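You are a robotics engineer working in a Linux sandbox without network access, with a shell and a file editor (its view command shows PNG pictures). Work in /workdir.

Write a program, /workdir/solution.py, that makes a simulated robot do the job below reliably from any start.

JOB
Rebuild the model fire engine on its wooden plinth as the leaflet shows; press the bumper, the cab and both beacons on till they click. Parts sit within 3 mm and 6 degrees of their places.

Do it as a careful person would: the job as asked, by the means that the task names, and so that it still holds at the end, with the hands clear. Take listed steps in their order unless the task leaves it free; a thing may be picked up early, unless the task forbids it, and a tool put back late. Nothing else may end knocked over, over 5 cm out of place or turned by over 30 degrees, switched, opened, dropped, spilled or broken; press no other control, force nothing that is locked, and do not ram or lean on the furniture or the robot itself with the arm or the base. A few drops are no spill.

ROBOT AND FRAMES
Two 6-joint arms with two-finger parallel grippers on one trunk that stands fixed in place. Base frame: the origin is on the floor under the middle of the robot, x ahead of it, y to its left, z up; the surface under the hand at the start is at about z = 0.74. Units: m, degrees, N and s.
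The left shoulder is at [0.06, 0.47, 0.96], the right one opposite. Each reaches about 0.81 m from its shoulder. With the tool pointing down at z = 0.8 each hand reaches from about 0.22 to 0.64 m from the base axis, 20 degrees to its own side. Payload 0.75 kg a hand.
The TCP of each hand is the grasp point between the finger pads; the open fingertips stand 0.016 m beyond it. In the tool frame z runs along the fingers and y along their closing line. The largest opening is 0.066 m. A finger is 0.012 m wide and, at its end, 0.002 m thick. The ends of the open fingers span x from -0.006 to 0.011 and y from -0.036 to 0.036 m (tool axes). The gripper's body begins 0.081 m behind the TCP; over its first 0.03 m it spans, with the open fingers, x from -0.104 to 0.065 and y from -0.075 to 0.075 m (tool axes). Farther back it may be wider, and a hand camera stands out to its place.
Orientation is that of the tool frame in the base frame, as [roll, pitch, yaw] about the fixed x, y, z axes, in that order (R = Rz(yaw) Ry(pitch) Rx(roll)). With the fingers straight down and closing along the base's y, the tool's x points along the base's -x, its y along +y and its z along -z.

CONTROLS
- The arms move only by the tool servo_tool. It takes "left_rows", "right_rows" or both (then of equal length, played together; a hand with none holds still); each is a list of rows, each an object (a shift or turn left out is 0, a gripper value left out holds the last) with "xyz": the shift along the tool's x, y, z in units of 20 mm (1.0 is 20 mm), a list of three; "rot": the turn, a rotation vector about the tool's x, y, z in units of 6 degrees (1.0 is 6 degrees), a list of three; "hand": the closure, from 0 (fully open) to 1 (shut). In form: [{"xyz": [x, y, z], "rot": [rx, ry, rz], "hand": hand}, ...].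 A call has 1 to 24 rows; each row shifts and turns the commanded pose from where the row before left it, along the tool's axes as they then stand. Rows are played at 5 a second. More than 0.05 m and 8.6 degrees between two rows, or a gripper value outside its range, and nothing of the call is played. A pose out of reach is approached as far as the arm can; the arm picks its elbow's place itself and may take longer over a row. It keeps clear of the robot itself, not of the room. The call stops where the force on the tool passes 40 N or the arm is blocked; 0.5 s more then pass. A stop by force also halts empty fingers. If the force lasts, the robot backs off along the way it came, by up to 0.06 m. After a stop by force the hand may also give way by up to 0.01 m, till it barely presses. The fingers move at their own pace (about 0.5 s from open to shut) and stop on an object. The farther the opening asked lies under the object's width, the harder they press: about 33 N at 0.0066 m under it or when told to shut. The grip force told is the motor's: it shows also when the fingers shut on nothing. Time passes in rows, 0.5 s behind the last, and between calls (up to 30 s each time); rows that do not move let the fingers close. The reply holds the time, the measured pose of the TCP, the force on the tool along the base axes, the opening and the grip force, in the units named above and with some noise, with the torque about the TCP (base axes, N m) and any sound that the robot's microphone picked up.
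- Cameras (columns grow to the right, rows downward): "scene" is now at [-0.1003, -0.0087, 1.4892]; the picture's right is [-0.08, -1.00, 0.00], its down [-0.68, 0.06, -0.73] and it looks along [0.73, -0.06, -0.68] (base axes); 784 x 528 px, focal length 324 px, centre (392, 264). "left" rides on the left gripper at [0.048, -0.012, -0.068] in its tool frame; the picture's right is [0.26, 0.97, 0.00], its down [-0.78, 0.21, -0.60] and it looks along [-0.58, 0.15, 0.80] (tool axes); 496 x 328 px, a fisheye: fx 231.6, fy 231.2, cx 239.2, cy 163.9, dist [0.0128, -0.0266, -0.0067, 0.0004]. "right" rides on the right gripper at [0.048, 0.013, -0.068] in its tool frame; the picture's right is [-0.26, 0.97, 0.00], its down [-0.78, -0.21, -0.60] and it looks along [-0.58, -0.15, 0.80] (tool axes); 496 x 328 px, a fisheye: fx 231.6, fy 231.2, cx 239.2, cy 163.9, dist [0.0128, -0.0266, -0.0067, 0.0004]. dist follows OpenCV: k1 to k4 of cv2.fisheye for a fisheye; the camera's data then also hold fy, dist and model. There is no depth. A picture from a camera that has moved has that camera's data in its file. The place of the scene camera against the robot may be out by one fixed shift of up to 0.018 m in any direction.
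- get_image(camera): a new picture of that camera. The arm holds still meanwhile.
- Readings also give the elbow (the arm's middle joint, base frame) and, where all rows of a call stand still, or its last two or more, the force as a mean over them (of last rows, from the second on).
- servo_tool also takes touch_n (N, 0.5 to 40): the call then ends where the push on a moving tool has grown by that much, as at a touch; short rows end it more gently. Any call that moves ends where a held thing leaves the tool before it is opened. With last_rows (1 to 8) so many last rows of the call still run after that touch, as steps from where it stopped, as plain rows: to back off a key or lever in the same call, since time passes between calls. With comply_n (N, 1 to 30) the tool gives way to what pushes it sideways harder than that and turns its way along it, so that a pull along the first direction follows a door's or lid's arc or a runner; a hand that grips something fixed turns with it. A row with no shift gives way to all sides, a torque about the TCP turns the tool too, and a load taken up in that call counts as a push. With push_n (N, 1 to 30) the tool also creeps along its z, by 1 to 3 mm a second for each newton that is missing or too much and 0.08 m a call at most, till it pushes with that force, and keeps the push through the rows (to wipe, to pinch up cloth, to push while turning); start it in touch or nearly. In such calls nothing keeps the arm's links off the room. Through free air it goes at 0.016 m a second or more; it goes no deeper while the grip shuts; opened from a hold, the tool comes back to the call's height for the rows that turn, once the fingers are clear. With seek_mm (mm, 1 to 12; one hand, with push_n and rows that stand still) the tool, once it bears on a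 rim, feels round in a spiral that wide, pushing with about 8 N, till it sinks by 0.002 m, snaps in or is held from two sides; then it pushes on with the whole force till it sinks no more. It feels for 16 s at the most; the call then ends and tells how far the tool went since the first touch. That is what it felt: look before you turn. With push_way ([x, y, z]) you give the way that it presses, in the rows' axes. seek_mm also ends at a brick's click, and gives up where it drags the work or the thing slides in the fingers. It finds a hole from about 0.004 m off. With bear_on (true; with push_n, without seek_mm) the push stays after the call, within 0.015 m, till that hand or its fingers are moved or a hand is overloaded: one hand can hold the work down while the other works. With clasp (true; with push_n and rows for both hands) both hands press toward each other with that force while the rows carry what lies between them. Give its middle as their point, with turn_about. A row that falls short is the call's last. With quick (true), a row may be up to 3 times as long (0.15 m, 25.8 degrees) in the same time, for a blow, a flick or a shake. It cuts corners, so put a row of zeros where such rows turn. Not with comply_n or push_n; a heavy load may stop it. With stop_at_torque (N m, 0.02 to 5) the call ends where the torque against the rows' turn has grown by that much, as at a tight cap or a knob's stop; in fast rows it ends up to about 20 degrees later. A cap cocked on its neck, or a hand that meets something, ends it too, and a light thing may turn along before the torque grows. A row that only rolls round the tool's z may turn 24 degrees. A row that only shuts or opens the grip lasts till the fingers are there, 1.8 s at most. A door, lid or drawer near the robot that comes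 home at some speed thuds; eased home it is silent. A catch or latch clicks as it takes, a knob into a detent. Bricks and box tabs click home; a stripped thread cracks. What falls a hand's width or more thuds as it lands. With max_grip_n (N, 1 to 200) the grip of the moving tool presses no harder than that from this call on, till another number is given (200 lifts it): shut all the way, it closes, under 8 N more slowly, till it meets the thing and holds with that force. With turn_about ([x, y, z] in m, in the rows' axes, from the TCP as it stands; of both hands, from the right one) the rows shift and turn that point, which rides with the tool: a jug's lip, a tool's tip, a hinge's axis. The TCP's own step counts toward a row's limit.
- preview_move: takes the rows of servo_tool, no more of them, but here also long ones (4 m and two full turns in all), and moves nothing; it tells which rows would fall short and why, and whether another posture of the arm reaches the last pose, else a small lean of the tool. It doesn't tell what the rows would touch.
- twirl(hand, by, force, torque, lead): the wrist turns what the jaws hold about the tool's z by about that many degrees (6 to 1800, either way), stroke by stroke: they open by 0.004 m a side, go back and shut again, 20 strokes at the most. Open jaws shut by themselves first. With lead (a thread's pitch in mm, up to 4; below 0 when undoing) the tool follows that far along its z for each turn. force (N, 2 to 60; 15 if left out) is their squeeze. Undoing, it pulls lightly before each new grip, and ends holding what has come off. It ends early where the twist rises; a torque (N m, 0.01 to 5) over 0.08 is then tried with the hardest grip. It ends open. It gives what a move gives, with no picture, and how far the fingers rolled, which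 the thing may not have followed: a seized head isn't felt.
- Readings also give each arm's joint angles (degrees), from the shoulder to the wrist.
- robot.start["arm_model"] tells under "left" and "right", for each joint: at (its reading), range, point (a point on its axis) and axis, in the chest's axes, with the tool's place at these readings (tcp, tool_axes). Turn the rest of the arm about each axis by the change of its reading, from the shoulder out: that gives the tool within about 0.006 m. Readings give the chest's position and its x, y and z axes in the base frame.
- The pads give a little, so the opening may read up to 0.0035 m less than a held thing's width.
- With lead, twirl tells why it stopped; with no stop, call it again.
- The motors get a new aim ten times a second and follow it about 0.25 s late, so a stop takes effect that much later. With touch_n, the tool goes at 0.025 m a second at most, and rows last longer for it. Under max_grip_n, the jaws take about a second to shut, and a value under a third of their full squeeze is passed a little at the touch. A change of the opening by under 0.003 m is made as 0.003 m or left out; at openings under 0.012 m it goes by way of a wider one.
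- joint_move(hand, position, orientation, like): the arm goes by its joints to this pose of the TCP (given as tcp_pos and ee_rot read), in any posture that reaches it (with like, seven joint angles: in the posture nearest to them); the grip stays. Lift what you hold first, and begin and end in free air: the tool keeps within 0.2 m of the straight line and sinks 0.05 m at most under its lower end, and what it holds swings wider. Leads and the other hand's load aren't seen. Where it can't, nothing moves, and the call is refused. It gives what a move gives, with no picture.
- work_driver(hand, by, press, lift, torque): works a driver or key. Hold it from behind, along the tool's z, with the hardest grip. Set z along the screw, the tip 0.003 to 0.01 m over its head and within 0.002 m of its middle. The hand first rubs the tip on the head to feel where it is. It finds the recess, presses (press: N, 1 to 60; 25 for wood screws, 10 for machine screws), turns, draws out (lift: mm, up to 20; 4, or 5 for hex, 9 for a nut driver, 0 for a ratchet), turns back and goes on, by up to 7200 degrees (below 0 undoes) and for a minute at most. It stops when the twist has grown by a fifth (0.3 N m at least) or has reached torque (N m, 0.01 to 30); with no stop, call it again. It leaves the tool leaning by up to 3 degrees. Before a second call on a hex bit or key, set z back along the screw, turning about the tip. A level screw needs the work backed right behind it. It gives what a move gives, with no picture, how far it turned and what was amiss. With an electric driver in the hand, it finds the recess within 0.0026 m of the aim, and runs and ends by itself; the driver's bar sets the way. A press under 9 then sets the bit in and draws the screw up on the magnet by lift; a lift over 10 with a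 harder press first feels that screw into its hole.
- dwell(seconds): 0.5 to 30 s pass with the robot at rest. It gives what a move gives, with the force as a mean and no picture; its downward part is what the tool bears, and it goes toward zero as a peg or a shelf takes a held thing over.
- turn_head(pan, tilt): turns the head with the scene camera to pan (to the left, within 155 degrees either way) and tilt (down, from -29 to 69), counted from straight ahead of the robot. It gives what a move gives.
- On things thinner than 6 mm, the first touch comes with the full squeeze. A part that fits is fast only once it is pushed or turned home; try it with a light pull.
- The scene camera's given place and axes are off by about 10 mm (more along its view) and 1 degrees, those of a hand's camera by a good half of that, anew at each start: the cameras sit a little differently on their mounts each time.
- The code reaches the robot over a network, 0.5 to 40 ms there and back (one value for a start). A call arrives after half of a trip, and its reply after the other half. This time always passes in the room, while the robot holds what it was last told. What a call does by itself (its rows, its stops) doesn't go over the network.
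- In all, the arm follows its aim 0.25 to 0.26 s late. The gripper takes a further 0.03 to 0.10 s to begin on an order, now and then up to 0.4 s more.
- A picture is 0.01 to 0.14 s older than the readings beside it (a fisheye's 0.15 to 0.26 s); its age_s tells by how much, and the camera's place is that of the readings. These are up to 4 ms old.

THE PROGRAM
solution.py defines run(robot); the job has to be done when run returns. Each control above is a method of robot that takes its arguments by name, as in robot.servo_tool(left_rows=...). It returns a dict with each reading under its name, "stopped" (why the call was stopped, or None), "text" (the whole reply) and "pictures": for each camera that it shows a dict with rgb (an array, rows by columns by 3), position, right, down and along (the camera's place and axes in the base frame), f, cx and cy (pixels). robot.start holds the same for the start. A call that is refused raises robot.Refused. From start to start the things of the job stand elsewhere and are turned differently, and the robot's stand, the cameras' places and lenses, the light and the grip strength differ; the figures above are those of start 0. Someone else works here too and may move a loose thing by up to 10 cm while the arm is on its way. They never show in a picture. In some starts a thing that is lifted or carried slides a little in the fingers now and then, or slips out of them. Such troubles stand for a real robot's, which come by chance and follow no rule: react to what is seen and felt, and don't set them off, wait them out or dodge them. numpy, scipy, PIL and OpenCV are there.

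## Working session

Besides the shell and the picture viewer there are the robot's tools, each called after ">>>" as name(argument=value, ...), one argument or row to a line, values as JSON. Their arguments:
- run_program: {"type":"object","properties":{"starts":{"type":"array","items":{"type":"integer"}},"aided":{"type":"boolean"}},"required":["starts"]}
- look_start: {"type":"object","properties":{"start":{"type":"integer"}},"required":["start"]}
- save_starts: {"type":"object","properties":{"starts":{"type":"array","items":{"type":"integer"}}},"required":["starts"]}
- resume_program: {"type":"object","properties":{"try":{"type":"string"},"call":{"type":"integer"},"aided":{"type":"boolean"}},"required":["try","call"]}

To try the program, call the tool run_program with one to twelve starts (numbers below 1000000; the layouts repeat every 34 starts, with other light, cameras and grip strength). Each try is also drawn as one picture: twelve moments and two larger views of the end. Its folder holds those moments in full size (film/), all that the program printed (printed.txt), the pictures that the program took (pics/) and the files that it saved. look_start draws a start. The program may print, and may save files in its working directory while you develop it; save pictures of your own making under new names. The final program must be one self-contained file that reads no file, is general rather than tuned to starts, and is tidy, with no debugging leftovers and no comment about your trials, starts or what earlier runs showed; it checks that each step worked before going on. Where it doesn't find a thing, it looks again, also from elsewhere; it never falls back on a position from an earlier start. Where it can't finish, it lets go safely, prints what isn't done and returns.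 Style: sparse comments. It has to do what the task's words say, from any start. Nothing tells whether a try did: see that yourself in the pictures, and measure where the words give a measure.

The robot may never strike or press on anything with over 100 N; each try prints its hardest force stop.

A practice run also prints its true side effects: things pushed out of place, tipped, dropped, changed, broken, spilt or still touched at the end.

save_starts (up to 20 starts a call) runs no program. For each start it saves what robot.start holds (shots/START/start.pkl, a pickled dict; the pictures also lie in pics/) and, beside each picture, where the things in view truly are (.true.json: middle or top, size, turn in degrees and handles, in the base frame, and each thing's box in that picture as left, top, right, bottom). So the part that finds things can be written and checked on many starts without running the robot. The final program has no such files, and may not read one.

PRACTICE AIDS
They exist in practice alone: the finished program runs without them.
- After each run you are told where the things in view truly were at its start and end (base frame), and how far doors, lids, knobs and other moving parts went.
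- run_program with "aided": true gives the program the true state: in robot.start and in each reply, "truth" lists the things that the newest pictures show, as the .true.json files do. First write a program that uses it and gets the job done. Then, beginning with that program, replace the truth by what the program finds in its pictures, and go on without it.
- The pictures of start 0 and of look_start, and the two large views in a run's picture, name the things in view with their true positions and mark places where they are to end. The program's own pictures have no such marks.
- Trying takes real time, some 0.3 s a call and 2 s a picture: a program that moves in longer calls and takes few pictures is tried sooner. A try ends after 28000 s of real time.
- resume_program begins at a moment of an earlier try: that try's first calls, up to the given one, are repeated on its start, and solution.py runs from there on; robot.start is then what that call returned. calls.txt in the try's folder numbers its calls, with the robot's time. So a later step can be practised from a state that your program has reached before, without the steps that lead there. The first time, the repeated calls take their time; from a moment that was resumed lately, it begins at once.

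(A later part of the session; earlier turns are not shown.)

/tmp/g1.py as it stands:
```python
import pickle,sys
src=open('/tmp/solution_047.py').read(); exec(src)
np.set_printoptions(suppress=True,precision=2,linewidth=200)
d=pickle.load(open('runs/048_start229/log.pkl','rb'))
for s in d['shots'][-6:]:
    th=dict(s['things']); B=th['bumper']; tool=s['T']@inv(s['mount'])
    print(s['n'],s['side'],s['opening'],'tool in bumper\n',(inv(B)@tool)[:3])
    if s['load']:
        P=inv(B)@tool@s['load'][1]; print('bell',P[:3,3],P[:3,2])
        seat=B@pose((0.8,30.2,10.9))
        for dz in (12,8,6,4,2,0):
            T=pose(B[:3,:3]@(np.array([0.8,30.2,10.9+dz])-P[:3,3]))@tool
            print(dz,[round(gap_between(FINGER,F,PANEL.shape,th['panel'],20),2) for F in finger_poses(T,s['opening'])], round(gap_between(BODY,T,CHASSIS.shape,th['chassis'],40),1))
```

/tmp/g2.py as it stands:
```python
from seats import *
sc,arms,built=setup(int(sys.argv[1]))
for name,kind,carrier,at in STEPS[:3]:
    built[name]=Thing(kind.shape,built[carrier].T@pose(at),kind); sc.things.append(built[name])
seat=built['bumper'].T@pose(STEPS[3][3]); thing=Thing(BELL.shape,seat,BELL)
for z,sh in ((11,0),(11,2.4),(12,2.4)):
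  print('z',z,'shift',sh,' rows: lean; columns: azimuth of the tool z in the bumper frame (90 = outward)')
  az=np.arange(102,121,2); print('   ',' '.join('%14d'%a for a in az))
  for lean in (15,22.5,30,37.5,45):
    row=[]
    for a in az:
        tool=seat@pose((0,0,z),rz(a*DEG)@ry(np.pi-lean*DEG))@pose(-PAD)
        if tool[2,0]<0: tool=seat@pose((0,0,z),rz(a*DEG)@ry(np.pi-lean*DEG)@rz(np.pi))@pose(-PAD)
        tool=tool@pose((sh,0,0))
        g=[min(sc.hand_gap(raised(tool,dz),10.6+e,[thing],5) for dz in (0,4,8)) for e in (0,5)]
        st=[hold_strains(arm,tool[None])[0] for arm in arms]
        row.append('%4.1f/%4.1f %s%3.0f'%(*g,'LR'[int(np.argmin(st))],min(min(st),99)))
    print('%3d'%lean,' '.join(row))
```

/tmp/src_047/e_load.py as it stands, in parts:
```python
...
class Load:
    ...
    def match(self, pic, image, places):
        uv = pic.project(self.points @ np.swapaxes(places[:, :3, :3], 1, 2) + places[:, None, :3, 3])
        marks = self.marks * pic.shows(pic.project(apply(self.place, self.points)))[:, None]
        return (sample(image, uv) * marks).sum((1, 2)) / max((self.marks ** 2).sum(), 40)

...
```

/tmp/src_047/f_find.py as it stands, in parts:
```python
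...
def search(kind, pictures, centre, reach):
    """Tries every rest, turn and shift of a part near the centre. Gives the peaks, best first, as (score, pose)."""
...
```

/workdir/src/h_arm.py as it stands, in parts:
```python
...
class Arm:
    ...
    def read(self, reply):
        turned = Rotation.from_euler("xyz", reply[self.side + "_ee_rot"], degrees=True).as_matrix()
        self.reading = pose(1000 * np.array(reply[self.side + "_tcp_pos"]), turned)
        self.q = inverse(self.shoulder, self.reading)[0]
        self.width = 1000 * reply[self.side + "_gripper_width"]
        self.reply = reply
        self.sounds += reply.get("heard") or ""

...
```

```bash
cd /workdir && grep -n "green\|\.mat\b\|tints" src/[a-w]_*.py; sed -n '/^class Picture/,/def project/p' src/c_pic.py; sed -n '/^def tints/,/^def evidence_at/p' src/f_find.py; sed -n '/^def find_board/,$p' src/g_scene.py
```

```text
src/c_pic.py:52:        self.green = (soft[..., 1] > 1.12 * soft[..., 0]) & (soft[..., 1] > np.maximum(soft[..., 2], 20))
src/c_pic.py:110:    region = grown(grown(pic.green, 1), -4) & pic.free
src/c_pic.py:185:    green = grown(grown(pic.green, 2), -2)
src/c_pic.py:187:    inner = pic.on_level(pic.pixels[steep & grown(green, -3)][::10], at=T)[:, :2]
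src/c_pic.py:188:    rim = pic.on_level(pic.pixels[steep & green & ~grown(green, -1) & grown(pic.free, -2)], at=T)[:, :2]
src/f_find.py:5:# How each paint looks beside the mat, in shade and in light: log red / green, log blue / green, log brightness.
src/f_find.py:30:def tints(pic):
src/f_find.py:42:    colour = (tints(pic) - pic.mat).astype(np.float32)
src/g_scene.py:149:        colour = (tints(pic) - pic.mat).astype(np.float32)
src/g_scene.py:165:        colour = sample(tints(pic), uv) - pic.mat
src/g_scene.py:289:    bright = blur(pic.rgb, 1.0).sum(2) > 1.5 * np.median(pic.rgb.sum(2)[pic.green]) if pic.green.any() else pic.green
src/g_scene.py:290:    merit = np.where(pic.green, 1, np.where(bright, -0.7, 0)).astype(np.float32) * pic.free
src/h_arm.py:288:            mat = grown(pic.green, -3) & pic.free
src/h_arm.py:290:                self.mats.append(np.median(tints(pic)[mat], 0))
src/h_arm.py:292:            pic.mat = np.median(self.mats, 0)
class Picture:
    def __init__(self, data):
        self.rgb = np.asarray(data["rgb"], np.float32)
        self.f = np.array([data["f"], data.get("fy", data["f"])])
        self.centre = np.array([data["cx"], data["cy"]])
        self.dist = data["dist"] if data.get("model") == "fisheye" else None
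        u, _, v = np.linalg.svd(np.stack([data["right"], data["down"], data["along"]], 1))
        self.told = pose(1000 * np.array(data["position"]), u @ v)
        self.T, self.depth = self.told, None
        self.smooth = blur(self.rgb, 0.7)
        h, w = self.rgb.shape[:2]
        self.pixels = pixel_grid(w, h)
        self.free = np.zeros((h, w), bool)
        self.free[3:-3, 3:-3] = True
        if self.dist is not None:
            self.free &= np.linalg.norm(self.pixels - [w / 2, h / 2], axis=2) < 0.475 * w
        self.frame = self.free
        soft = blur(self.rgb, 1.5)
        self.green = (soft[..., 1] > 1.12 * soft[..., 0]) & (soft[..., 1] > np.maximum(soft[..., 2], 20))

    def seen_from(self, T, free=None):
        other = copy.copy(self)
        other.T, other.free = T, self.free if free is None else free
        return other

    def bend(self, t):
        k, s = self.dist, t * t
        return 1 + s * (k[0] + s * (k[1] + s * (k[2] + s * k[3])))

    def pixel(self, local):
        if self.dist is None:
            scale = 1 / np.maximum(local[..., 2], 1e-3)
        else:
            r = np.maximum(np.hypot(local[..., 0], local[..., 1]), 1e-9)
            t = np.minimum(np.arctan2(r, local[..., 2]), 1.3)
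            scale = t * self.bend(t) / r
        return local[..., :2] * scale[..., None] * self.f + self.centre

    def ray(self, uv):
        xy = (uv - self.centre) / self.f
        if self.dist is None:
            return unit(np.concatenate([xy, np.ones_like(xy[..., :1])], -1))
        t = r = np.clip(np.linalg.norm(xy, axis=-1, keepdims=True), 1e-9, 1.15)
        for _ in range(6):
            t = r / self.bend(t)
        return np.concatenate([unit(xy) * np.sin(t), np.cos(t)], -1)

    def project(self, points):
def tints(pic):
    log = np.log(blur(pic.rgb, 0.8) + 10)
    return np.stack([log[..., 0] - log[..., 1], log[..., 2] - log[..., 1], log.mean(2)], 2)


def likelihood(paint, colour):
    looks = np.array(LOOKS[paint], np.float32)
    return sum((1 + (((colour - m[:3]) / m[3:]) ** 2).sum(-1) / 6) ** -4.5 / m[3:].prod() for m in looks)


def paint_evidence(pic):
    """For each pixel, from -1 to 1, how much more it looks like each paint (last: any) than like the bare table."""
    colour = (tints(pic) - pic.mat).astype(np.float32)
    on_board, on_table = pic.on_level(pic.pixels), pic.on_level(pic.pixels, TABLE)
    board = (np.abs(on_board[..., :2]) < BOARD).all(2)
    xy = on_table[..., :2]
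    table = ~board & (np.abs(xy) > BOARD).any(2) & ((xy > FIELD[0]) & (xy < FIELD[1])).all(2)
    board, table = grown(board, -2) & pic.free, grown(table, -2) & pic.free
    inner = grown(table, -2).astype(np.float32)

    def smoothed(image, sigma):
        return blur(image * inner[..., None], sigma) / (blur(inner, sigma)[..., None] + 1e-6)

    evidence = np.zeros((*board.shape, ANY + 1), np.float16)
    for region, paint in ((board, MAT), (table, TOP)):
        c, detail = colour[region], 0.0
        if paint == TOP and len(c) > 2000:
            c = c - np.clip(np.median(c, 0) - LOOKS[TOP][1][:3], -0.04, 0.04)
            detail = smoothed(np.abs(smoothed(colour, 0.6) - smoothed(colour, 3)), 1.2)[region]
            detail = np.linalg.norm(detail / (np.median(detail, 0) + [0.001, 0.001, 0.004]), axis=1, keepdims=True)
            detail = np.clip(3 * (detail - 2.5), 0, 8) * inner[region, None]
        likely = np.stack([likelihood(p, c) for p in range(ANY)], 1)
        best = likely.max(1, keepdims=True)
        thing = np.tanh((np.log((0.3 * best + 0.3) / likelihood(paint, c)[:, None]) + detail) / 4)
        match = np.c_[np.sqrt(likely / best), np.ones(len(c))]
        evidence[region] = np.where(thing > 0, thing * (0.15 + 0.85 * match), thing)
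    return evidence


def evidence_at(pic, points, paints):
def find_board(pic):
    """The board's pose in the base frame, roughly, from the head's picture."""
    step, top = 4.0, 748.0
    x, y = np.meshgrid(np.arange(-100, 1000, step), np.arange(-800, 800, step))
    bright = blur(pic.rgb, 1.0).sum(2) > 1.5 * np.median(pic.rgb.sum(2)[pic.green]) if pic.green.any() else pic.green
    merit = np.where(pic.green, 1, np.where(bright, -0.7, 0)).astype(np.float32) * pic.free
    found = []
    for yaw in np.arange(-20, 20.1, 0.5) * DEG:
        cells = sample(merit, pic.project(np.stack([x, y, np.full_like(x, top)], 2) @ rz(yaw).T))
        cover = cv2.blur(cells, tuple(int(n) for n in 2 * BOARD / step), borderType=cv2.BORDER_CONSTANT)
        best = cover > cover.max() - 0.002
        found.append((cover.max(), pose(rz(yaw) @ [x[best].mean(), y[best].mean(), top], rz(yaw))))
    cover, T = max(found, key=lambda pair: pair[0])
    return T if cover > 0.35 else None


def fit_board(pic, T):
    """Refines the board's pose by its outline, allowing for the play of the head camera's mount."""
    lever = np.eye(6)
    lever[:3, 3:] = np.cross(np.eye(3), T[:3, 3] - pic.T[:3, 3]).T
    lying = spread(np.array([40, 40, 0.1]), np.array([0.01, 0.01, 5]))
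    prior = np.linalg.inv(lever @ np.linalg.inv(spread(12, 1.2)) @ lever.T + np.linalg.inv(lying))
    return fit_shape(Scene().board.shape, T, [(pic, np.eye(4), [])], prior, (10, 7, 5, 3, 2, 2), most=500)[0]


def find_easel(pic):
    """The pose of the leaflet's stand, by its print."""
    grey = np.log(pic.rgb.sum(2) + 30)
    printed = np.minimum(blur(np.abs(blur(grey, 0.6) - blur(grey, 2)), 2) / 0.025, 1)
    v, u = (a.ravel() for a in np.meshgrid(np.linspace(-0.09, 1.09, 14), np.linspace(-1.14, 1.14, 20)))
    weights = np.where((np.abs(u) < 1) & (np.abs(v - 0.5) < 0.5), 1, np.where(v > 0, -2, -0.5))
    sheet = np.c_[v * SHEET[0], u * SHEET[1], v * SHEET[2]]
    feet = np.array(list(itertools.product(np.arange(170, 420, 6), np.arange(-250, 250, 6), [TABLE])))
    found = []
    for yaw in np.arange(-24, 25, 3) * DEG:
        scores = sample(printed, pic.project(sheet @ rz(yaw).T + feet[:, None])) @ weights
        found.append((scores.max(), pose(feet[scores.argmax()], rz(yaw))))
    return max(found, key=lambda pair: pair[0])[1]
```

```bash
cd /workdir && cat > /tmp/bw.py <<'E'
import glob,re
import numpy as np
rows=[]
for f in sorted(glob.glob('runs/0[34]*/notes.txt')):
    L=open(f).read().split('\n'); cur=None
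    for l in L:
        m=re.match(r'\[(\d+)\] PLAN (.*?) (left|right) cost.*\[([^\[]*)\]$',l)
        if m: cur=dict(run=f.split('/')[1],kind=m[2],arm=m[3],lean=np.degrees(np.arccos(min(1,-float(m[4].split()[2]))))); continue
        if not cur: continue
        m=re.search(r'gripped ([\d.]+)',l)
        if m: cur['w']=float(m[1])
        m=re.search(r'astray.*\[(.*)\]',l)
        if m: cur['a']=[float(x) for x in m[1].split()]; rows.append(cur)
        if 'slipped out' in l: cur['slip']=1
for k in ('bell','left beacon'):
    print(k)
    for r in sorted((r for r in rows if r['kind']==k and ('slip' in r or k=='bell' or r['run']>'044')),key=lambda r:r['w']): print(r['run'][:3],r['arm'][0],'%.0f %.1f %.1f,%.1f'%(r['lean'],r['w'],r['a'][0],r['a'][2]),'SLIP' if 'slip' in r else '',end=' | ')
    print()
E
./py /tmp/bw.py; sed -i 's/az=np.arange(102,121,2)/az=np.arange(104,119,2)/; s/for z,sh in ((11,0),(11,2.4),(12,2.4))/for z,sh in ((9.5,0),(8,0))/; s/for lean in (15,/for lean in (7.5,15,/' /tmp/g2.py; ./py /tmp/g2.py 0
```

```text
bell
040 l 14 9.1 -0.0,0.9  | 045 l 14 9.1 -0.0,0.1  | 045 l 14 9.1 -0.6,0.5  | 048 l 0 9.1 0.3,1.0  | 040 l 14 9.2 -2.1,2.0  | 043 l 0 9.2 0.7,-0.1  | 044 l 8 9.2 1.4,0.7  | 044 l 14 9.2 0.2,1.9  | 044 l 14 9.2 -0.1,0.5  | 045 l 14 9.2 -0.0,0.6  | 039 l 14 9.3 0.4,0.7  | 041 l 14 9.3 1.1,1.7  | 045 l 14 9.3 0.5,0.3  | 046 l 14 9.3 1.4,-0.3  | 040 l 14 9.4 0.7,1.6  | 042 l 14 9.4 0.7,2.5  | 043 l 14 9.4 -0.2,0.2  | 046 l 14 9.4 -0.8,0.7  | 045 l 14 9.5 0.7,-0.2  | 046 l 14 9.5 -0.4,-0.1  | 049 l 38 9.5 1.0,1.1 SLIP | 045 l 14 9.6 0.2,1.0  | 046 l 14 9.6 0.4,-0.3  | 046 l 30 9.6 -0.9,1.4  | 049 l 30 9.6 0.3,0.2  | 032 l 14 9.7 0.0,1.4  | 040 l 14 9.7 -0.2,1.2  | 043 l 14 9.7 0.5,0.5  | 043 l 30 9.7 -0.1,0.3  | 043 r 0 9.7 2.6,-0.2  | 043 r 14 9.7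 1.2,-0.1  | 043 r 23 9.7 -2.1,0.7  | 043 l 14 9.7 -1.2,0.9  | 044 r 0 9.7 -0.8,1.4  | 044 l 23 9.7 -0.0,0.5  | 046 l 14 9.7 -0.0,-0.4  | 049 l 0 9.7 -0.4,-0.2  | 044 l 14 9.9 -0.5,-0.5  | 049 l 38 9.9 1.9,0.8  | 039 l 23 10.1 -1.3,1.0  | 041 l 14 10.4 0.7,1.1  | 032 l 0 10.7 1.2,0.4  | 049 r 38 10.8 1.0,0.4 SLIP | 032 l 14 10.9 0.1,0.8  | 043 l 30 10.9 0.7,-0.2 SLIP | 044 l 38 10.9 1.2,0.4  | 035 l 38 11.0 0.5,0.2  | 035 l 30 11.0 -1.0,1.0  | 041 l 14 11.0 -0.3,1.0  | 040 l 14 11.1 0.7,0.6  | 040 l 14 11.1 -0.9,0.8  | 043 l 14 11.1 0.1,0.9  | 043 r 30 11.1 -0.1,-0.2  | 043 r 30 11.1 -0.4,-0.5  | 049 l 38 11.1 -0.4,-0.2  | 031 l 14 11.2 -0.3,-0.5  | 031 r 45 11.2 -0.4,-0.4  | 031 l 14 11.2 -0.8,-0.1  | 032 l 14 11.2 0.3,1.2  | 035 l 14 11.2 0.2,1.1  | 036 l 14 11.2 0.5,0.9  | 037 l 38 11.2 1.9,1.3 SLIP | 037 l 14 11.2 0.7,0.7  | 038 l 8 11.2 -0.1,-0.5  | 038 l 14 11.2 0.5,0.8  | 039 l 38 11.2 -0.9,0.3  | 040 l 14 11.2 0.7,0.0  | 041 l 14 11.2 0.0,-0.9 SLIP | 043 l 23 11.2 0.7,-1.0  | 031 l 14 11.3 -0.1,0.6  | 037 l 30 11.3 1.1,-0.7  | 041 l 30 11.3 -1.8,0.1  | 042 l 14 11.3 0.4,-0.5  | 035 l 14 11.4 -0.8,-0.2  | 037 l 8 11.4 0.7,-0.0  | 037 r 0 11.5 1.2,0.2  | 037 l 14 11.5 -0.2,0.2  | 031 l 30 11.6 -1.1,0.2  | 031 r 14 11.6 -1.0,-0.7  | 042 l 30 11.6 1.4,-0.5  | 042 l 38 11.6 0.9,-1.2  | 031 l 23 11.7 0.0,-1.1  | 041 l 14 11.7 0.4,0.6  | 038 l 14 11.8 -0.2,-0.3 SLIP | 041 r 52 11.8 -0.7,-0.2  | 041 l 23 11.8 1.1,-1.1  | 048 r 38 11.8 -0.2,0.1  | 032 l 14 11.9 -0.4,-1.1  | 039 l 14 11.9 0.4,0.2  | 039 l 14 11.9 -0.2,0.4  | 032 l 14 12.0 0.8,0.1  | 032 r 38 12.0 -0.5,0.2  | 034 l 14 12.0 0.1,0.3  | 037 l 14 12.0 -0.4,-2.3  | 039 l 14 12.0 1.4,0.3  | 042 l 14 12.0 0.2,-0.6  | 043 l 8 12.0 -2.1,-2.0 SLIP | 035 l 14 12.1 0.5,0.1  | 035 l 14 12.1 -2.3,0.9  | 042 l 23 12.1 0.4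,-0.3  | 031 l 23 12.2 0.3,-0.5  | 035 l 38 12.2 -0.7,0.5 SLIP | 043 r 11 16.4 -0.0,-0.4  | 041 l 24 16.5 0.4,-2.7  | 043 l 38 17.1 0.5,-0.8  | 
left beacon
044 l 14 10.5 -2.1,1.0  | 044 l 14 10.5 0.5,-1.3  | 045 l 14 10.6 0.2,-1.5  | 046 l 14 10.6 0.5,0.3  | 046 l 14 10.6 -1.6,0.4  | 044 l 14 10.7 -0.6,-0.8  | 046 l 14 10.7 0.1,-0.5  | 044 l 14 10.8 -0.1,-1.5  | 045 l 14 10.8 0.3,0.7  | 045 l 14 10.8 -0.1,-0.2  | 044 r 14 10.9 -1.0,-1.3  | 045 l 8 10.9 -0.1,0.0  | 045 l 14 10.9 -0.3,0.3  | 045 l 8 10.9 -0.5,-0.6  | 046 l 14 10.9 0.5,-0.5  | 046 l 14 10.9 1.3,0.7  | 041 l 14 11.0 0.1,0.2 SLIP | 046 l 14 11.0 -0.8,-1.0  | 044 l 23 11.2 -0.8,0.1  | 
z 9.5 shift 0  rows: lean; columns: azimuth of the tool z in the bumper frame (90 = outward)
               104            106            108            110            112            114            116            118
  7  0.9/ 2.2 L  2  1.1/ 2.7 L  2  1.3/ 2.9 L  2  1.5/ 3.4 L  2  1.7/ 3.8 L  2  2.2/ 4.1 L  3  2.1/ 3.8 L  3  1.8/ 3.4 L  3
 15 -0.1/ 2.0 L  1  0.3/ 2.5 L  1  0.8/ 2.9 L  1  1.2/ 3.4 L  1  1.6/ 3.6 L  1  1.8/ 3.3 L  2  1.5/ 3.1 L  2  0.9/ 2.7 L  2
 22 -0.2/ 2.0 L  1  0.2/ 2.4 L  1  0.7/ 2.8 L  1  1.0/ 3.3 L  1  1.3/ 3.2 L  1  0.8/ 2.5 L  1  0.5/ 2.0 L  1 -0.1/ 1.8 L  2
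 30 -0.2/ 1.9 L  1  0.2/ 2.4 L  1  0.7/ 2.8 L  1  1.0/ 2.9 L  1  0.5/ 2.0 L  1  0.1/ 1.7 L  1 -0.6/ 1.2 L  2 -1.1/ 0.4 L  2
 37 -0.3/ 2.0 L  2  0.1/ 2.4 L  2  0.6/ 2.4 L  2 -0.0/ 1.8 L  2 -0.5/ 0.9 L  2 -1.3/ 0.5 L  2 -1.7/-0.4 L  2 -2.3/-0.9 L  2
 45 -0.3/ 2.0 L  2  0.1/ 2.0 L  2 -0.5/ 1.1 L  2 -1.4/ 0.2 L  2 -2.2/-0.7 L  2 -2.8/-1.3 L  2 -3.3/-2.1 L  2 -3.9/-2.5 L  3
z 8 shift 0  rows: lean; columns: azimuth of the tool z in the bumper frame (90 = outward)
               104            106            108            110            112            114            116            118
  7  0.3/ 2.1 L  2  0.5/ 2.6 L  2  0.9/ 3.0 L  2  1.4/ 3.4 L  2  1.7/ 3.8 L  2  2.0/ 3.6 L  3  1.6/ 3.2 L  3  1.4/ 3.0 L  3
 15 -0.0/ 2.1 L  1  0.3/ 2.5 L  1  0.7/ 2.9 L  1  1.1/ 3.3 L  1  1.6/ 3.6 L  1  1.4/ 3.2 L  2  0.9/ 2.5 L  2  0.6/ 2.1 L  2
 22 -0.2/ 2.0 L  1  0.2/ 2.4 L  1  0.7/ 2.8 L  1  1.1/ 3.3 L  1  1.3/ 2.7 L  1  0.7/ 2.5 L  1  0.1/ 1.9 L  1 -0.4/ 1.2 L  2
 30 -0.3/ 2.0 L  1  0.1/ 2.4 L  1  0.6/ 2.8 L  1  0.9/ 2.4 L  1  0.1/ 2.0 L  1 -0.5/ 1.3 L  1 -1.0/ 0.5 L  2 -1.3/-0.1 L  2
 37 -0.3/ 2.0 L  2  0.1/ 2.5 L  2  0.3/ 2.0 L  2 -0.4/ 1.5 L  2 -0.9/ 0.4 L  2 -1.8/ 0.0 L  2 -2.1/-0.9 L  2 -3.0/-1.4 L  2
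 45 -0.4/ 2.0 L  2 -0.3/ 1.6 L  2 -1.1/ 0.6 L  2 -2.0/-0.4 L  2 -2.7/-1.2 L  2 -3.3/-2.0 L  2 -3.9/-2.7 L  2 -4.2/-3.2 L  3
```

```bash
cd /workdir && ls && wc -l src/*.py && cat mk.sh
```

```text
__pycache__
bn.py
both.sh
c1.py
c2.py
cfit.py
ck.py
crops.py
d1.py
d2.py
d3.py
d4.py
d5.py
dev.py
e1.py
e2.py
e3.py
ed.py
f1.py
fake.py
fake2.py
ffit.py
fin.py
g1.py
g2.py
h1.py
k1.py
lay.py
mfit.py
mk.sh
mon.sh
n.sh
o3.py
old
ortho.py
p1.py
p2.py
p3.py
p4.py
p5.py
p6.py
pfit.py
pics
pk.py
plans.py
plot.py
prep.py
py
q1.py
q2.py
q3.py
q4.py
q5.py
q6.py
r1.py
r2.py
r3.py
r4.py
r5.py
r6.py
r7.py
reg.py
runs
s1.py
seats.py
shots
solution.py
src
start0
sv.py
t1.py
t10.py
t11.py
t2.py
t3.py
t4.py
t5.py
t6.py
t7.py
t8.py
t9.py
tab.py
tab2.py
tab3.py
u1.py
u2.py
u3.py
u4.py
u5.py
u6.py
u7.py
util.py
v
v1.py
v2.py
v3.py
v4.py
v5.py
w1.py
   225 src/a_geom.py
    30 src/b_prim.py
   293 src/b_qkit.py
   217 src/c_pic.py
   109 src/d_kin.py
    69 src/e_fit.py
    74 src/e_load.py
   179 src/f_find.py
   322 src/g_scene.py
    79 src/g_stray.py
   312 src/h_arm.py
   224 src/i_plan.py
   207 src/k_look.py
   440 src/m_job.py
   126 src/x_log.py
     4 src/y1.py
    21 src/y2.py
     7 src/y_stop.py
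  2938 total
#!/bin/bash
cd /workdir
if [ $# = 0 ]; then cat src/[a-w]_*.py | grep -v '^ *note(' > solution.py; else cat src/[a-w]_*.py $(for f in "$@"; do echo src/$f.py; done) > solution.py; fi
python3 -m py_compile solution.py
```

```bash
cd /workdir && cat src/i_plan.py
```

```text
# Choosing hands, grasps and places to regrip

DETOUR = 5.0


class Plan:
    """One transfer: the part is taken at 'spin' of its pose and set down at 'goal', its seat or a spot on the mat."""

    def __init__(self, cost, arm, grasp, width, opening, spin=np.eye(4), goal=None, final=False):
        self.cost, self.arm, self.grasp, self.width, self.opening = cost, arm, grasp, width, opening
        self.spin, self.goal, self.final = spin, goal, final


def backed(tool, by):
    """The tool drawn up and off what lies between its fingers."""
    return pose(tool[:3, 3] + by * unit(UP - tool[2, 1] * tool[:3, 1]), tool[:3, :3])


def hold_strains(arm, tools):
    steep = (tools[..., 2, 2] < -0.5) & (np.abs(tools[..., 2, 1]) < 0.5)
    strains = np.full(steep.shape, np.inf)
    if steep.any():
        tools = tools[steep]
        glance = np.arccos(0.58 * tools[:, 2, 0] - 0.81 * tools[:, 2, 2]) / DEG
        strains[steep] = ((arm.strain(tools) + arm.strain(tools + pose(UP * 35) - np.eye(4))) / 2
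                          + (np.maximum(glance - 50, 0) / 20) ** 2)
    return strains


def crowding(scene, thing, T, grasp, opening, least):
    """A cost for how near the hand comes to other things on its way down to this grasp."""
    tool, gap = T @ grasp, np.inf
    for dz in (0, 10, 24, 50):
        hand = backed(tool, dz)
        gap = min(gap, scene.hand_gap(hand, opening, [thing], 5) - min(dz / 10, 2))
        if gap < least or dz < 20 and min(gap_between(BODY, hand, thing.shape, T, 8) - 4, *(
                gap_between(FINGER, F, thing.shape, T, 8) for F in finger_poses(hand, opening))) < min(least, 0.8):
            return np.inf
    return 0.3 * max(3 - gap, 0) ** 2


def best_opening(scene, thing, T, grasp, width, margin=None):
    """The cost of the room that the hand has at this grasp, and how wide to open. Setting down needs only a margin."""
    found = (np.inf, OPEN)
    if scene.gap(BODY, T @ grasp, [thing], 5) < 4 + min(margin or 0, 0):
        return found
    if margin:
        ways = [(1.2 * max(2.5 - scene.hand_gap(T @ grasp, width, [thing], 3), 0) ** 2, width + 5, margin)]
    else:
        ways = [(0, max(width + 16, 32), 1.2), (0.7, width + 8, 1.0), (2, width + 5, 0.4)]
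    for penalty, opening, least in ways:
        if penalty < found[0] and opening < OPEN + 8:
            opening = min(opening, OPEN)
            found = min(found, (penalty + crowding(scene, thing, T, grasp, opening, least), opening))
    return found


def cheapest(costs, check, effort):
    """The index with the least cost once check(index) has added its (cost, opening), that cost and that opening."""
    costs, openings = costs.copy(), {}
    while costs.min() < np.inf:
        index = np.unravel_index(costs.argmin(), costs.shape) if len(openings) < effort else min(
            openings, key=lambda checked: costs[checked])
        if index in openings:
            return (index, costs[index], openings[index]) if costs[index] < np.inf else None
        extra, openings[index] = check(*index)
        costs[index] += extra
    return None


def free_spots(scene, thing, count):
    """Places on the mat with room around them, well apart."""
    spots = np.array([(x, y, 5) for x in range(-120, 121, 20) for y in range(-380, 381, 20)], float)
    room = (BOARD + 25 - np.abs(spots[:, :2])).min(1)
    for other in scene.things[1:]:
        if other is not thing:
            room = np.minimum(room, other.shape.distance(apply(inv(other.T), spots), 80))
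    chosen = []
    for k in range(count):
        chosen.append(spots[(room - k % 2 * 0.4 * np.abs(spots[:, 1] - scene.midline)).argmax()])
        room = np.where(np.linalg.norm(spots - chosen[-1], axis=1) < 200 / count ** 0.5, -1e3, room)
    return chosen


def lay(shape, up, spots, fold=1):
    """Poses on the mat, at each spot and turned all ways, in which this direction of the shape points up."""
    height = shape.middle @ up - (shape.corners @ up).min()
    poses = [pose([*spot[:2], height], rz(yaw) @ tilt_to(up)) @ pose(-shape.middle)
             for spot in spots for yaw in np.arange(0, 360 / fold, 20) * DEG]
    return [T for T in poses if (np.abs(apply(T, shape.corners)[:, :2]) < BOARD - 5).all()]


def reachable_seat(arms, scene, thing, seat):
    """The seat, tipped toward the robot if no hand can hold the part there upright."""
    kind = thing.kind
    for tip in (0, 4, 8, 12):
        T = nudge(seat, np.array([0, 0, 0.2 * tip, 0, -tip * DEG, 0]))
        costs = np.array([hold_strains(arm, (T @ kind.spins)[:, None] @ kind.grasps) for arm in arms])
        if cheapest(costs, lambda a, s, g: best_opening(
                scene, thing, T @ kind.spins[s], kind.grasps[g], kind.widths[g], 0.2), 300):
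            return T
    return None


def unwanted(arms, grasps, T, shunned):
    """A cost for grasps that are like those that have failed on this part."""
    costs = np.zeros((len(arms), len(grasps)))
    for arm, tool in shunned:
        costs[arms.index(arm)] += 3.0 * (np.abs(T @ grasps - tool)[:, :3, :3].max((1, 2)) < 0.3)
    return costs


@functools.cache
def turning_grasps(kind, up):
    """Grasps on a toppled part, their widths, and the cost of the best way to turn it over without meeting the mat."""
    grasps, widths, poor = kind.slanted(np.array(up))
    costs = np.full(len(grasps), np.inf)
    for _, held, cost in kind.turnings(np.array(up))[1:]:
        axes, heights = held @ grasps[:, :3, :3], grasps[:, :3, 3] @ held - (kind.shape.corners @ held).min()
        axes[:, 1] = -np.abs(axes[:, 1])
        gaps = heights + np.minimum((axes @ FINGER.corners.T).min(1) + axes[:, 1] * (widths + 5) / 2,
                                    (axes @ BODY.corners.T).min(1) - 4)
        total = cost + 2 * (1 + axes[:, 2]) + 0.3 * np.maximum(4 - gaps, 0) ** 2
        costs = np.where(gaps > -0.5, np.minimum(costs, total), costs)
    return grasps, widths, poor + costs


def plan_fetch(arms, scene, thing, shunned=()):
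    """A hold by which a toppled part can be turned over, else a slanted one that brings it nearer; or None."""
    up = upper_side(thing.T)
    for phase in range(-1 if up[2] < 1 else 0, 12):
        grasps, widths, costs = turning_grasps(thing.kind, tuple(up)) if phase < 0 else thing.kind.slanted(up, phase)
        costs = costs + unwanted(arms, grasps, thing.T, shunned) + [hold_strains(arm, thing.T @ grasps) for arm in arms]
        if found := cheapest(costs, lambda a, g: best_opening(scene, thing, thing.T, grasps[g], widths[g]), 12000):
            (a, g), cost, opening = found
            return Plan(cost, arms[a], grasps[g], widths[g], opening)
    return None


def plan_laying(arms, scene, holder):
    """Where to lay the held part so that it comes to lie better than it did, or at least no worse; or None."""
    load, grasp = holder.load, inv(holder.load.place)
    kind, spots = load.thing.kind, free_spots(scene, load.thing, 12)
    ways = [(up, T, cost) for up, held, cost in kind.turnings(upper_side(load.origin))
            for T in lay(kind.shape, held, spots)]
    ups, poses, costs = (np.array(column) for column in zip(*ways))

    def check(i):
        gap = scene.hand_gap(poses[i] @ grasp, load.width + 5, [load.thing], 4)
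        if gap < -1.5 or scene.gap(kind.shape, raised(poses[i], 4), [load.thing, scene.board]) < 10:
            return np.inf, OPEN
        onward = 0
        if ups[i, 2] < 1:
            grasps, _, turning = turning_grasps(kind, tuple(ups[i]))
            T = pose(poses[i, :3, 3], tilt_to(poses[i, :3, :3] @ ups[i]) @ poses[i, :3, :3])
            onward = min(*((turning + hold_strains(arm, T @ grasps)).min() for arm in arms), 50) / 2
        return 0.3 * (4 - gap) ** 2 + onward, OPEN

    tools = poses @ grasp
    costs = costs + holder.strain(tools, 0.3) + holder.strain(tools + pose(UP * 35) - np.eye(4), 0)
    found = cheapest(costs, check, 9000)
    return found and Plan(found[1], holder, grasp, load.width, OPEN, goal=poses[found[0]])


def touches(spot):
    """Tool poses from all round whose closed fingertips touch this spot, and the point of the tool that does."""
    ways = [rz(toward) @ ry(np.pi - lean) @ rz(spin) for toward in np.arange(-80, 81, 20) * DEG
            for lean in np.arange(0, 50, 6) * DEG for spin in np.arange(0, 360, 15) * DEG]
    tips = np.array([(3.9 - np.clip(50 * R[2, 0], -5, 5), -np.clip(50 * R[2, 1], -1.5, 1.5), 16) for R in ways])
    return np.array([pose(spot, R) @ pose(-tip) for R, tip in zip(ways, tips)]), tips


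def touch_strains(arm, tools):
    return arm.strain(tools, 2) + arm.strain(tools + pose(UP * 25) - np.eye(4), 2)


def plan_transfer(arms, scene, thing, seat, shunned=(), holder=None, direct=True, spots=6):
    """The first transfer of the easiest way to bring an upright part to its seat, or None.

    Every hold starts with its strain as its cost, and is checked for room only when the best way uses it.
    """
    kind, openings = thing.kind, {}
    if upper_side(holder.load.origin if holder else thing.T)[2] < 1:
        return None
    stops = [thing.T, seat] + lay(thing.shape, UP, free_spots(scene, thing, spots), len(kind.spins))
    grasps, widths, ranks = kind.grasps, kind.widths, kind.ranks
    if holder:
        grasps = np.r_[grasps, [inv(holder.load.place)]]
        widths, ranks = np.r_[widths, holder.load.width], np.r_[ranks, 0]
    costs = np.array([[hold_strains(arm, (T @ kind.spins)[:, None] @ grasps) for arm in arms] for T in stops])
    costs[1] += 0.5 * costs[1] + 0.5 * ranks
    costs[0] += 0.3 * ranks + np.stack([unwanted(arms, grasps, thing.T @ spin, shunned) for spin in kind.spins], 1)
    costs[2:] *= 0.6
    if holder:
        hold = (0, arms.index(holder), 0, len(grasps) - 1)
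        costs[0], costs[hold], openings[hold] = np.inf, 0, OPEN
    best = costs.min(2)
    while len(openings) < 2500:
        first, second = ((best[end] + best[1:]).reshape(len(stops) - 1, -1) for end in (0, 1))
        total = first.min(1) + np.r_[0 if direct else np.inf, second[1:].min(1) + DETOUR]
        k = int(total.argmin())
        if total[k] == np.inf:
            break
        (a, g), (b, h) = (divmod(int(leg[k].argmin()), len(grasps)) for leg in (first, second))
        holds = [(0, a, g), (k + 1, a, g)] + [(1, b, h), (k + 1, b, h)] * bool(k)
        holds = [(stop, i, int(costs[stop, i, :, j].argmin()), j) for stop, i, j in holds]
        unchecked = sorted(hold for hold in holds if hold not in openings)
        if not unchecked:
            return Plan(total[k], arms[a], grasps[g], widths[g], openings[holds[0]],
                        kind.spins[holds[0][2]], stops[k + 1] @ kind.spins[holds[1][2]], k == 0)
        stop, _, spin, g = hold = unchecked[0]
        T = stops[stop] @ kind.spins[spin]
        if stop > 1 and scene.gap(thing.shape, T, [thing, scene.board], 8) < 7:
            costs[stop] = np.inf
        else:
            margins = (-3, -0.5) if holder and g == len(grasps) - 1 else (None, 0.2)
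            extra, openings[hold] = best_opening(scene, thing, T, grasps[g], widths[g], margins[stop == 1])
            costs[hold] += extra
        best[stop] = costs[stop].min(1)
    if spots < 24 and best[0].min() < np.inf:
        return plan_transfer(arms, scene, thing, seat, shunned, holder, direct, 24)
    return None
```

```bash
cd /workdir && cat src/c_pic.py
```

```text
# Pictures

BOARD = np.array([170.0, 440.0])
TABLE = -8.0
PITCH = 20.0


def sample(image, uv):
    """The image's values at these pixels, interpolated."""
    flat = uv.reshape(-1, 2).astype(np.float32)
    n = len(flat)
    padded = np.zeros((n // 1000 + 1, 1000, 2), np.float32)
    padded.reshape(-1, 2)[:n] = flat
    values = cv2.remap(image, padded, None, cv2.INTER_LINEAR, borderMode=cv2.BORDER_REPLICATE)
    return values.reshape(-1, *image.shape[2:])[:n].reshape(uv.shape[:-1] + image.shape[2:])


def blur(image, sigma):
    return cv2.GaussianBlur(image, (0, 0), sigma)


def grown(mask, by):
    kernel = cv2.getStructuringElement(cv2.MORPH_ELLIPSE, (2 * abs(by) + 1,) * 2)
    return (cv2.dilate if by > 0 else cv2.erode)(mask.astype(np.uint8), kernel) > 0


@functools.cache
def pixel_grid(width, height):
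    return np.stack(np.meshgrid(np.arange(width), np.arange(height)), 2).astype(np.float32)


class Picture:
    def __init__(self, data):
        self.rgb = np.asarray(data["rgb"], np.float32)
        self.f = np.array([data["f"], data.get("fy", data["f"])])
        self.centre = np.array([data["cx"], data["cy"]])
        self.dist = data["dist"] if data.get("model") == "fisheye" else None
        u, _, v = np.linalg.svd(np.stack([data["right"], data["down"], data["along"]], 1))
        self.told = pose(1000 * np.array(data["position"]), u @ v)
        self.T, self.depth = self.told, None
        self.smooth = blur(self.rgb, 0.7)
        h, w = self.rgb.shape[:2]
        self.pixels = pixel_grid(w, h)
        self.free = np.zeros((h, w), bool)
        self.free[3:-3, 3:-3] = True
        if self.dist is not None:
            self.free &= np.linalg.norm(self.pixels - [w / 2, h / 2], axis=2) < 0.475 * w
        self.frame = self.free
        soft = blur(self.rgb, 1.5)
        self.green = (soft[..., 1] > 1.12 * soft[..., 0]) & (soft[..., 1] > np.maximum(soft[..., 2], 20))

    def seen_from(self, T, free=None):
        other = copy.copy(self)
        other.T, other.free = T, self.free if free is None else free
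        return other

    def bend(self, t):
        k, s = self.dist, t * t
        return 1 + s * (k[0] + s * (k[1] + s * (k[2] + s * k[3])))

    def pixel(self, local):
        if self.dist is None:
            scale = 1 / np.maximum(local[..., 2], 1e-3)
        else:
            r = np.maximum(np.hypot(local[..., 0], local[..., 1]), 1e-9)
            t = np.minimum(np.arctan2(r, local[..., 2]), 1.3)
            scale = t * self.bend(t) / r
        return local[..., :2] * scale[..., None] * self.f + self.centre

    def ray(self, uv):
        xy = (uv - self.centre) / self.f
        if self.dist is None:
            return unit(np.concatenate([xy, np.ones_like(xy[..., :1])], -1))
        t = r = np.clip(np.linalg.norm(xy, axis=-1, keepdims=True), 1e-9, 1.15)
        for _ in range(6):
            t = r / self.bend(t)
        return np.concatenate([unit(xy) * np.sin(t), np.cos(t)], -1)

    def project(self, points):
        return self.pixel(apply(inv(self.T), points))

    def on_level(self, uv, z=0.0, at=None):
        T = self.T if at is None else at
        d = self.ray(uv) @ T[:3, :3].T
        return T[:3, 3] + d * ((z - T[2, 3]) / np.minimum(d[..., 2:], -1e-3))

    def shows(self, uv):
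        h, w = self.free.shape
        return self.free[np.clip(np.rint(uv[..., 1]).astype(int), 0, h - 1),
                         np.clip(np.rint(uv[..., 0]).astype(int), 0, w - 1)]

    def covered(self, solids, T):
        """The pixels that these solids cover when they stand at T."""
        mask = np.zeros(self.free.shape, np.uint8)
        for _, points, *_ in solids:
            local = apply(inv(self.T) @ T, points)
            if len(local) <= 16:
                t = np.linspace(0, 1, 12)[:, None, None, None]
                local = (local[:, None] * t + local[None] * (1 - t)).reshape(-1, 3)
            local = local[local[:, 2] > 0.2 * np.linalg.norm(local, axis=1)]
            if len(local) >= 3:
                cv2.fillConvexPoly(mask, cv2.convexHull(np.rint(self.pixel(local) * 8).astype(np.int32)), 1, shift=3)
        return mask > 0


def grid_marks(pic):
    """Points on the board's printed lines: their rays, the normals of their planes of sight, weights."""
    region = grown(grown(pic.green, 1), -4) & pic.free
    if region.sum() < 1500:
        return None
    g = blur(np.log(pic.rgb.sum(2) + 10), 1.25)
    gx, gy, xx, xy, yy = (cv2.Sobel(g, cv2.CV_32F, i, j) / (8 if i + j == 1 else 4)
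                          for i, j in ((1, 0), (0, 1), (2, 0), (1, 1), (0, 2)))
    ridge = np.maximum(np.hypot((xx - yy) / 2, xy) - (xx + yy) / 2, 0)
    angle = 0.5 * np.arctan2(blur(-2 * xy * ridge, 2.5), blur((yy - xx) * ridge, 2.5))
    nx, ny = np.cos(angle), np.sin(angle)
    curve = -(xx * nx * nx + 2 * xy * nx * ny + yy * ny * ny)
    along = xx * ny * ny - 2 * xy * nx * ny + yy * nx * nx
    floor = max(0.003, 4.5 * np.median(np.abs(along[region])))
    shift = (gx * nx + gy * ny) / np.maximum(curve, 1e-6)
    m = region & (np.abs(shift) < 0.55) & (curve > floor)
    if m.sum() < 150:
        return None
    uv = pic.pixels[m] + shift[m, None] * np.c_[nx[m], ny[m]]
    rays = pic.ray(uv)
    return rays, unit(np.cross(rays, pic.ray(uv + np.c_[-ny[m], nx[m]]))), np.minimum(curve[m] / floor - 0.7, 4.0)


def grid_axes(normals, R):
    lean = np.abs(normals @ R.T)[:, :2]
    return 1 - lean.argmin(1), lean.min(1)


def fit_grid(pic, marks, T, prior, scales=(4, 3, 2, 1.5, 1, 0.7, 0.5, 0.5)):
    """The camera pose near T that lays the marks on the grid, its information, and the share that fits."""
    rays, normals, weight = marks
    axis, lean = grid_axes(normals, T[:3, :3])
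    use = (lean < 0.15) & (rays @ T[2, :3] < -0.3)
    rays, axis, weight = rays[use], axis[use], weight[use]
    if len(rays) < 120:
        return T, np.zeros((6, 6)), 0.0
    i, start = np.arange(len(rays)), T
    for scale in scales:
        d = rays @ T[:3, :3].T
        t = -T[2, 3] / np.minimum(d[:, 2], -0.05)
        x = (T[:3, 3] + d * t[:, None])[i, axis]
        across = np.zeros_like(d)
        across[i, axis], across[:, 2] = 1, d[i, axis] * t / T[2, 3]
        zoom = pic.f[0] / (t * np.linalg.norm(across, axis=1))
        J = np.c_[across, np.cross(d * t[:, None], across)] * zoom[:, None]
        r = (x - np.round(x / PITCH) * PITCH) * zoom
        w = 0.1 * weight / (1 + (r / scale) ** 2) ** 2
        info = J.T @ (J * w[:, None])
        T = nudge(T, -np.linalg.solve(info + prior, J.T @ (w * r) + prior @ offset(T, start)))
    return T, info, float(weight[np.abs(r) < 0.8].sum() / weight.sum())


def find_grid(pic, marks, T):
    """As fit_grid, for a pose that may be several degrees and some grid cells out."""
    use = np.flatnonzero(marks[0] @ T[2, :3] < -0.6)
    if len(use) < 120:
        return T, np.zeros((6, 6)), 0.0
    rays, normals, weight = (m[use[thinned(len(use), 600)]] for m in marks)
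    heights = np.maximum(T[2, 3] + np.arange(-40, 40, 1.0), 30)
    tries = []
    for tip in itertools.product(np.arange(-8, 9) * 0.017, repeat=2):
        R = turn([*tip, 0]) @ T[:3, :3]
        R = rz(-np.angle(weight @ np.exp(4j * np.arctan2(normals @ R[1], normals @ R[0]))) / 4) @ R
        axis, d = grid_axes(normals, R)[0], rays @ R.T
        waves = np.array([np.exp(2j * np.pi / PITCH * np.outer(heights, d[m, j] / -d[m, 2])) @ weight[m]
                          for j, m in ((0, axis == 0), (1, axis == 1))])
        k = np.abs(waves).sum(0).argmax()
        phase = -np.angle(waves[:, k]) * PITCH / (2 * np.pi)
        xy = phase + np.round((T[:2, 3] - phase) / PITCH) * PITCH
        tries.append((np.abs(waves[:, k]).sum(), pose([*xy, heights[k]], R)))
    tries.sort(key=lambda tried: -tried[0])
    return max((fit_grid(pic, marks, tried, spread(10, 3)) for _, tried in tries[:3]), key=lambda fit: fit[2])


def grid_cells(pic, marks, T):
    """Shifts of T by whole cells, each with how well it suits the board's outline and heavy lines."""
    rays, normals, weight = marks
    green = grown(grown(pic.green, 2), -2)
    steep = pic.free & (pic.ray(pic.pixels) @ T[2, :3] < -0.45)
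    inner = pic.on_level(pic.pixels[steep & grown(green, -3)][::10], at=T)[:, :2]
    rim = pic.on_level(pic.pixels[steep & green & ~grown(green, -1) & grown(pic.free, -2)], at=T)[:, :2]
    axis, d = grid_axes(normals, T[:3, :3])[0], rays @ T[:3, :3].T
    lines = np.rint((T[:2, 3] + d[:, :2] * (-T[2, 3] / np.minimum(d[:, 2:], -0.05))) / PITCH).astype(int)
    heavy = [np.bincount(lines[axis == j, j] % 5, weight[axis == j] ** 2, 5) + 1 for j in (0, 1)]
    for cell in itertools.product(range(-4, 5), repeat=2):
        shift = PITCH * np.array(cell)
        on_rim = (np.abs((np.abs(rim + shift) - BOARD).max(1) - 2) < 6).sum()
        beyond = (np.abs(inner + shift) > BOARD + 8).any(1).sum()
        lined = sum(heavy[j][-cell[j] % 5] / heavy[j].sum() for j in (0, 1))
        yield pose(T[:3, 3] + [*shift, 0], T[:3, :3]), on_rim / 10 - beyond / 5 + 10 * lined


def sight_grid(pic, guess, doubt):
    """The camera's pose by the grid and its information, or None where the grid doesn't settle it."""
    marks = grid_marks(pic)
    if marks is None:
        return None
    wide = np.diag(doubt)[:3].max() > 2.5 ** 2
    T, info, share = find_grid(pic, marks, guess) if wide else fit_grid(pic, marks, guess, np.linalg.inv(doubt) / 4)
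    weight = np.linalg.inv(doubt + np.linalg.inv(info + spread(1e3, 1e3)))

    def surprise(tried):
        return offset(tried, guess) @ weight @ offset(tried, guess)

    if wide:
        (first, T), (second, _) = sorted(((surprise(c) / 2 - merit, c) for c, merit in grid_cells(pic, marks, T)),
                                         key=lambda pair: pair[0])[:2]
        if second - first < 4 or share < 0.86 or surprise(T) > 35:
            return None
    return (T, info) if share > 0.7 and surprise(T) < 70 else None
```

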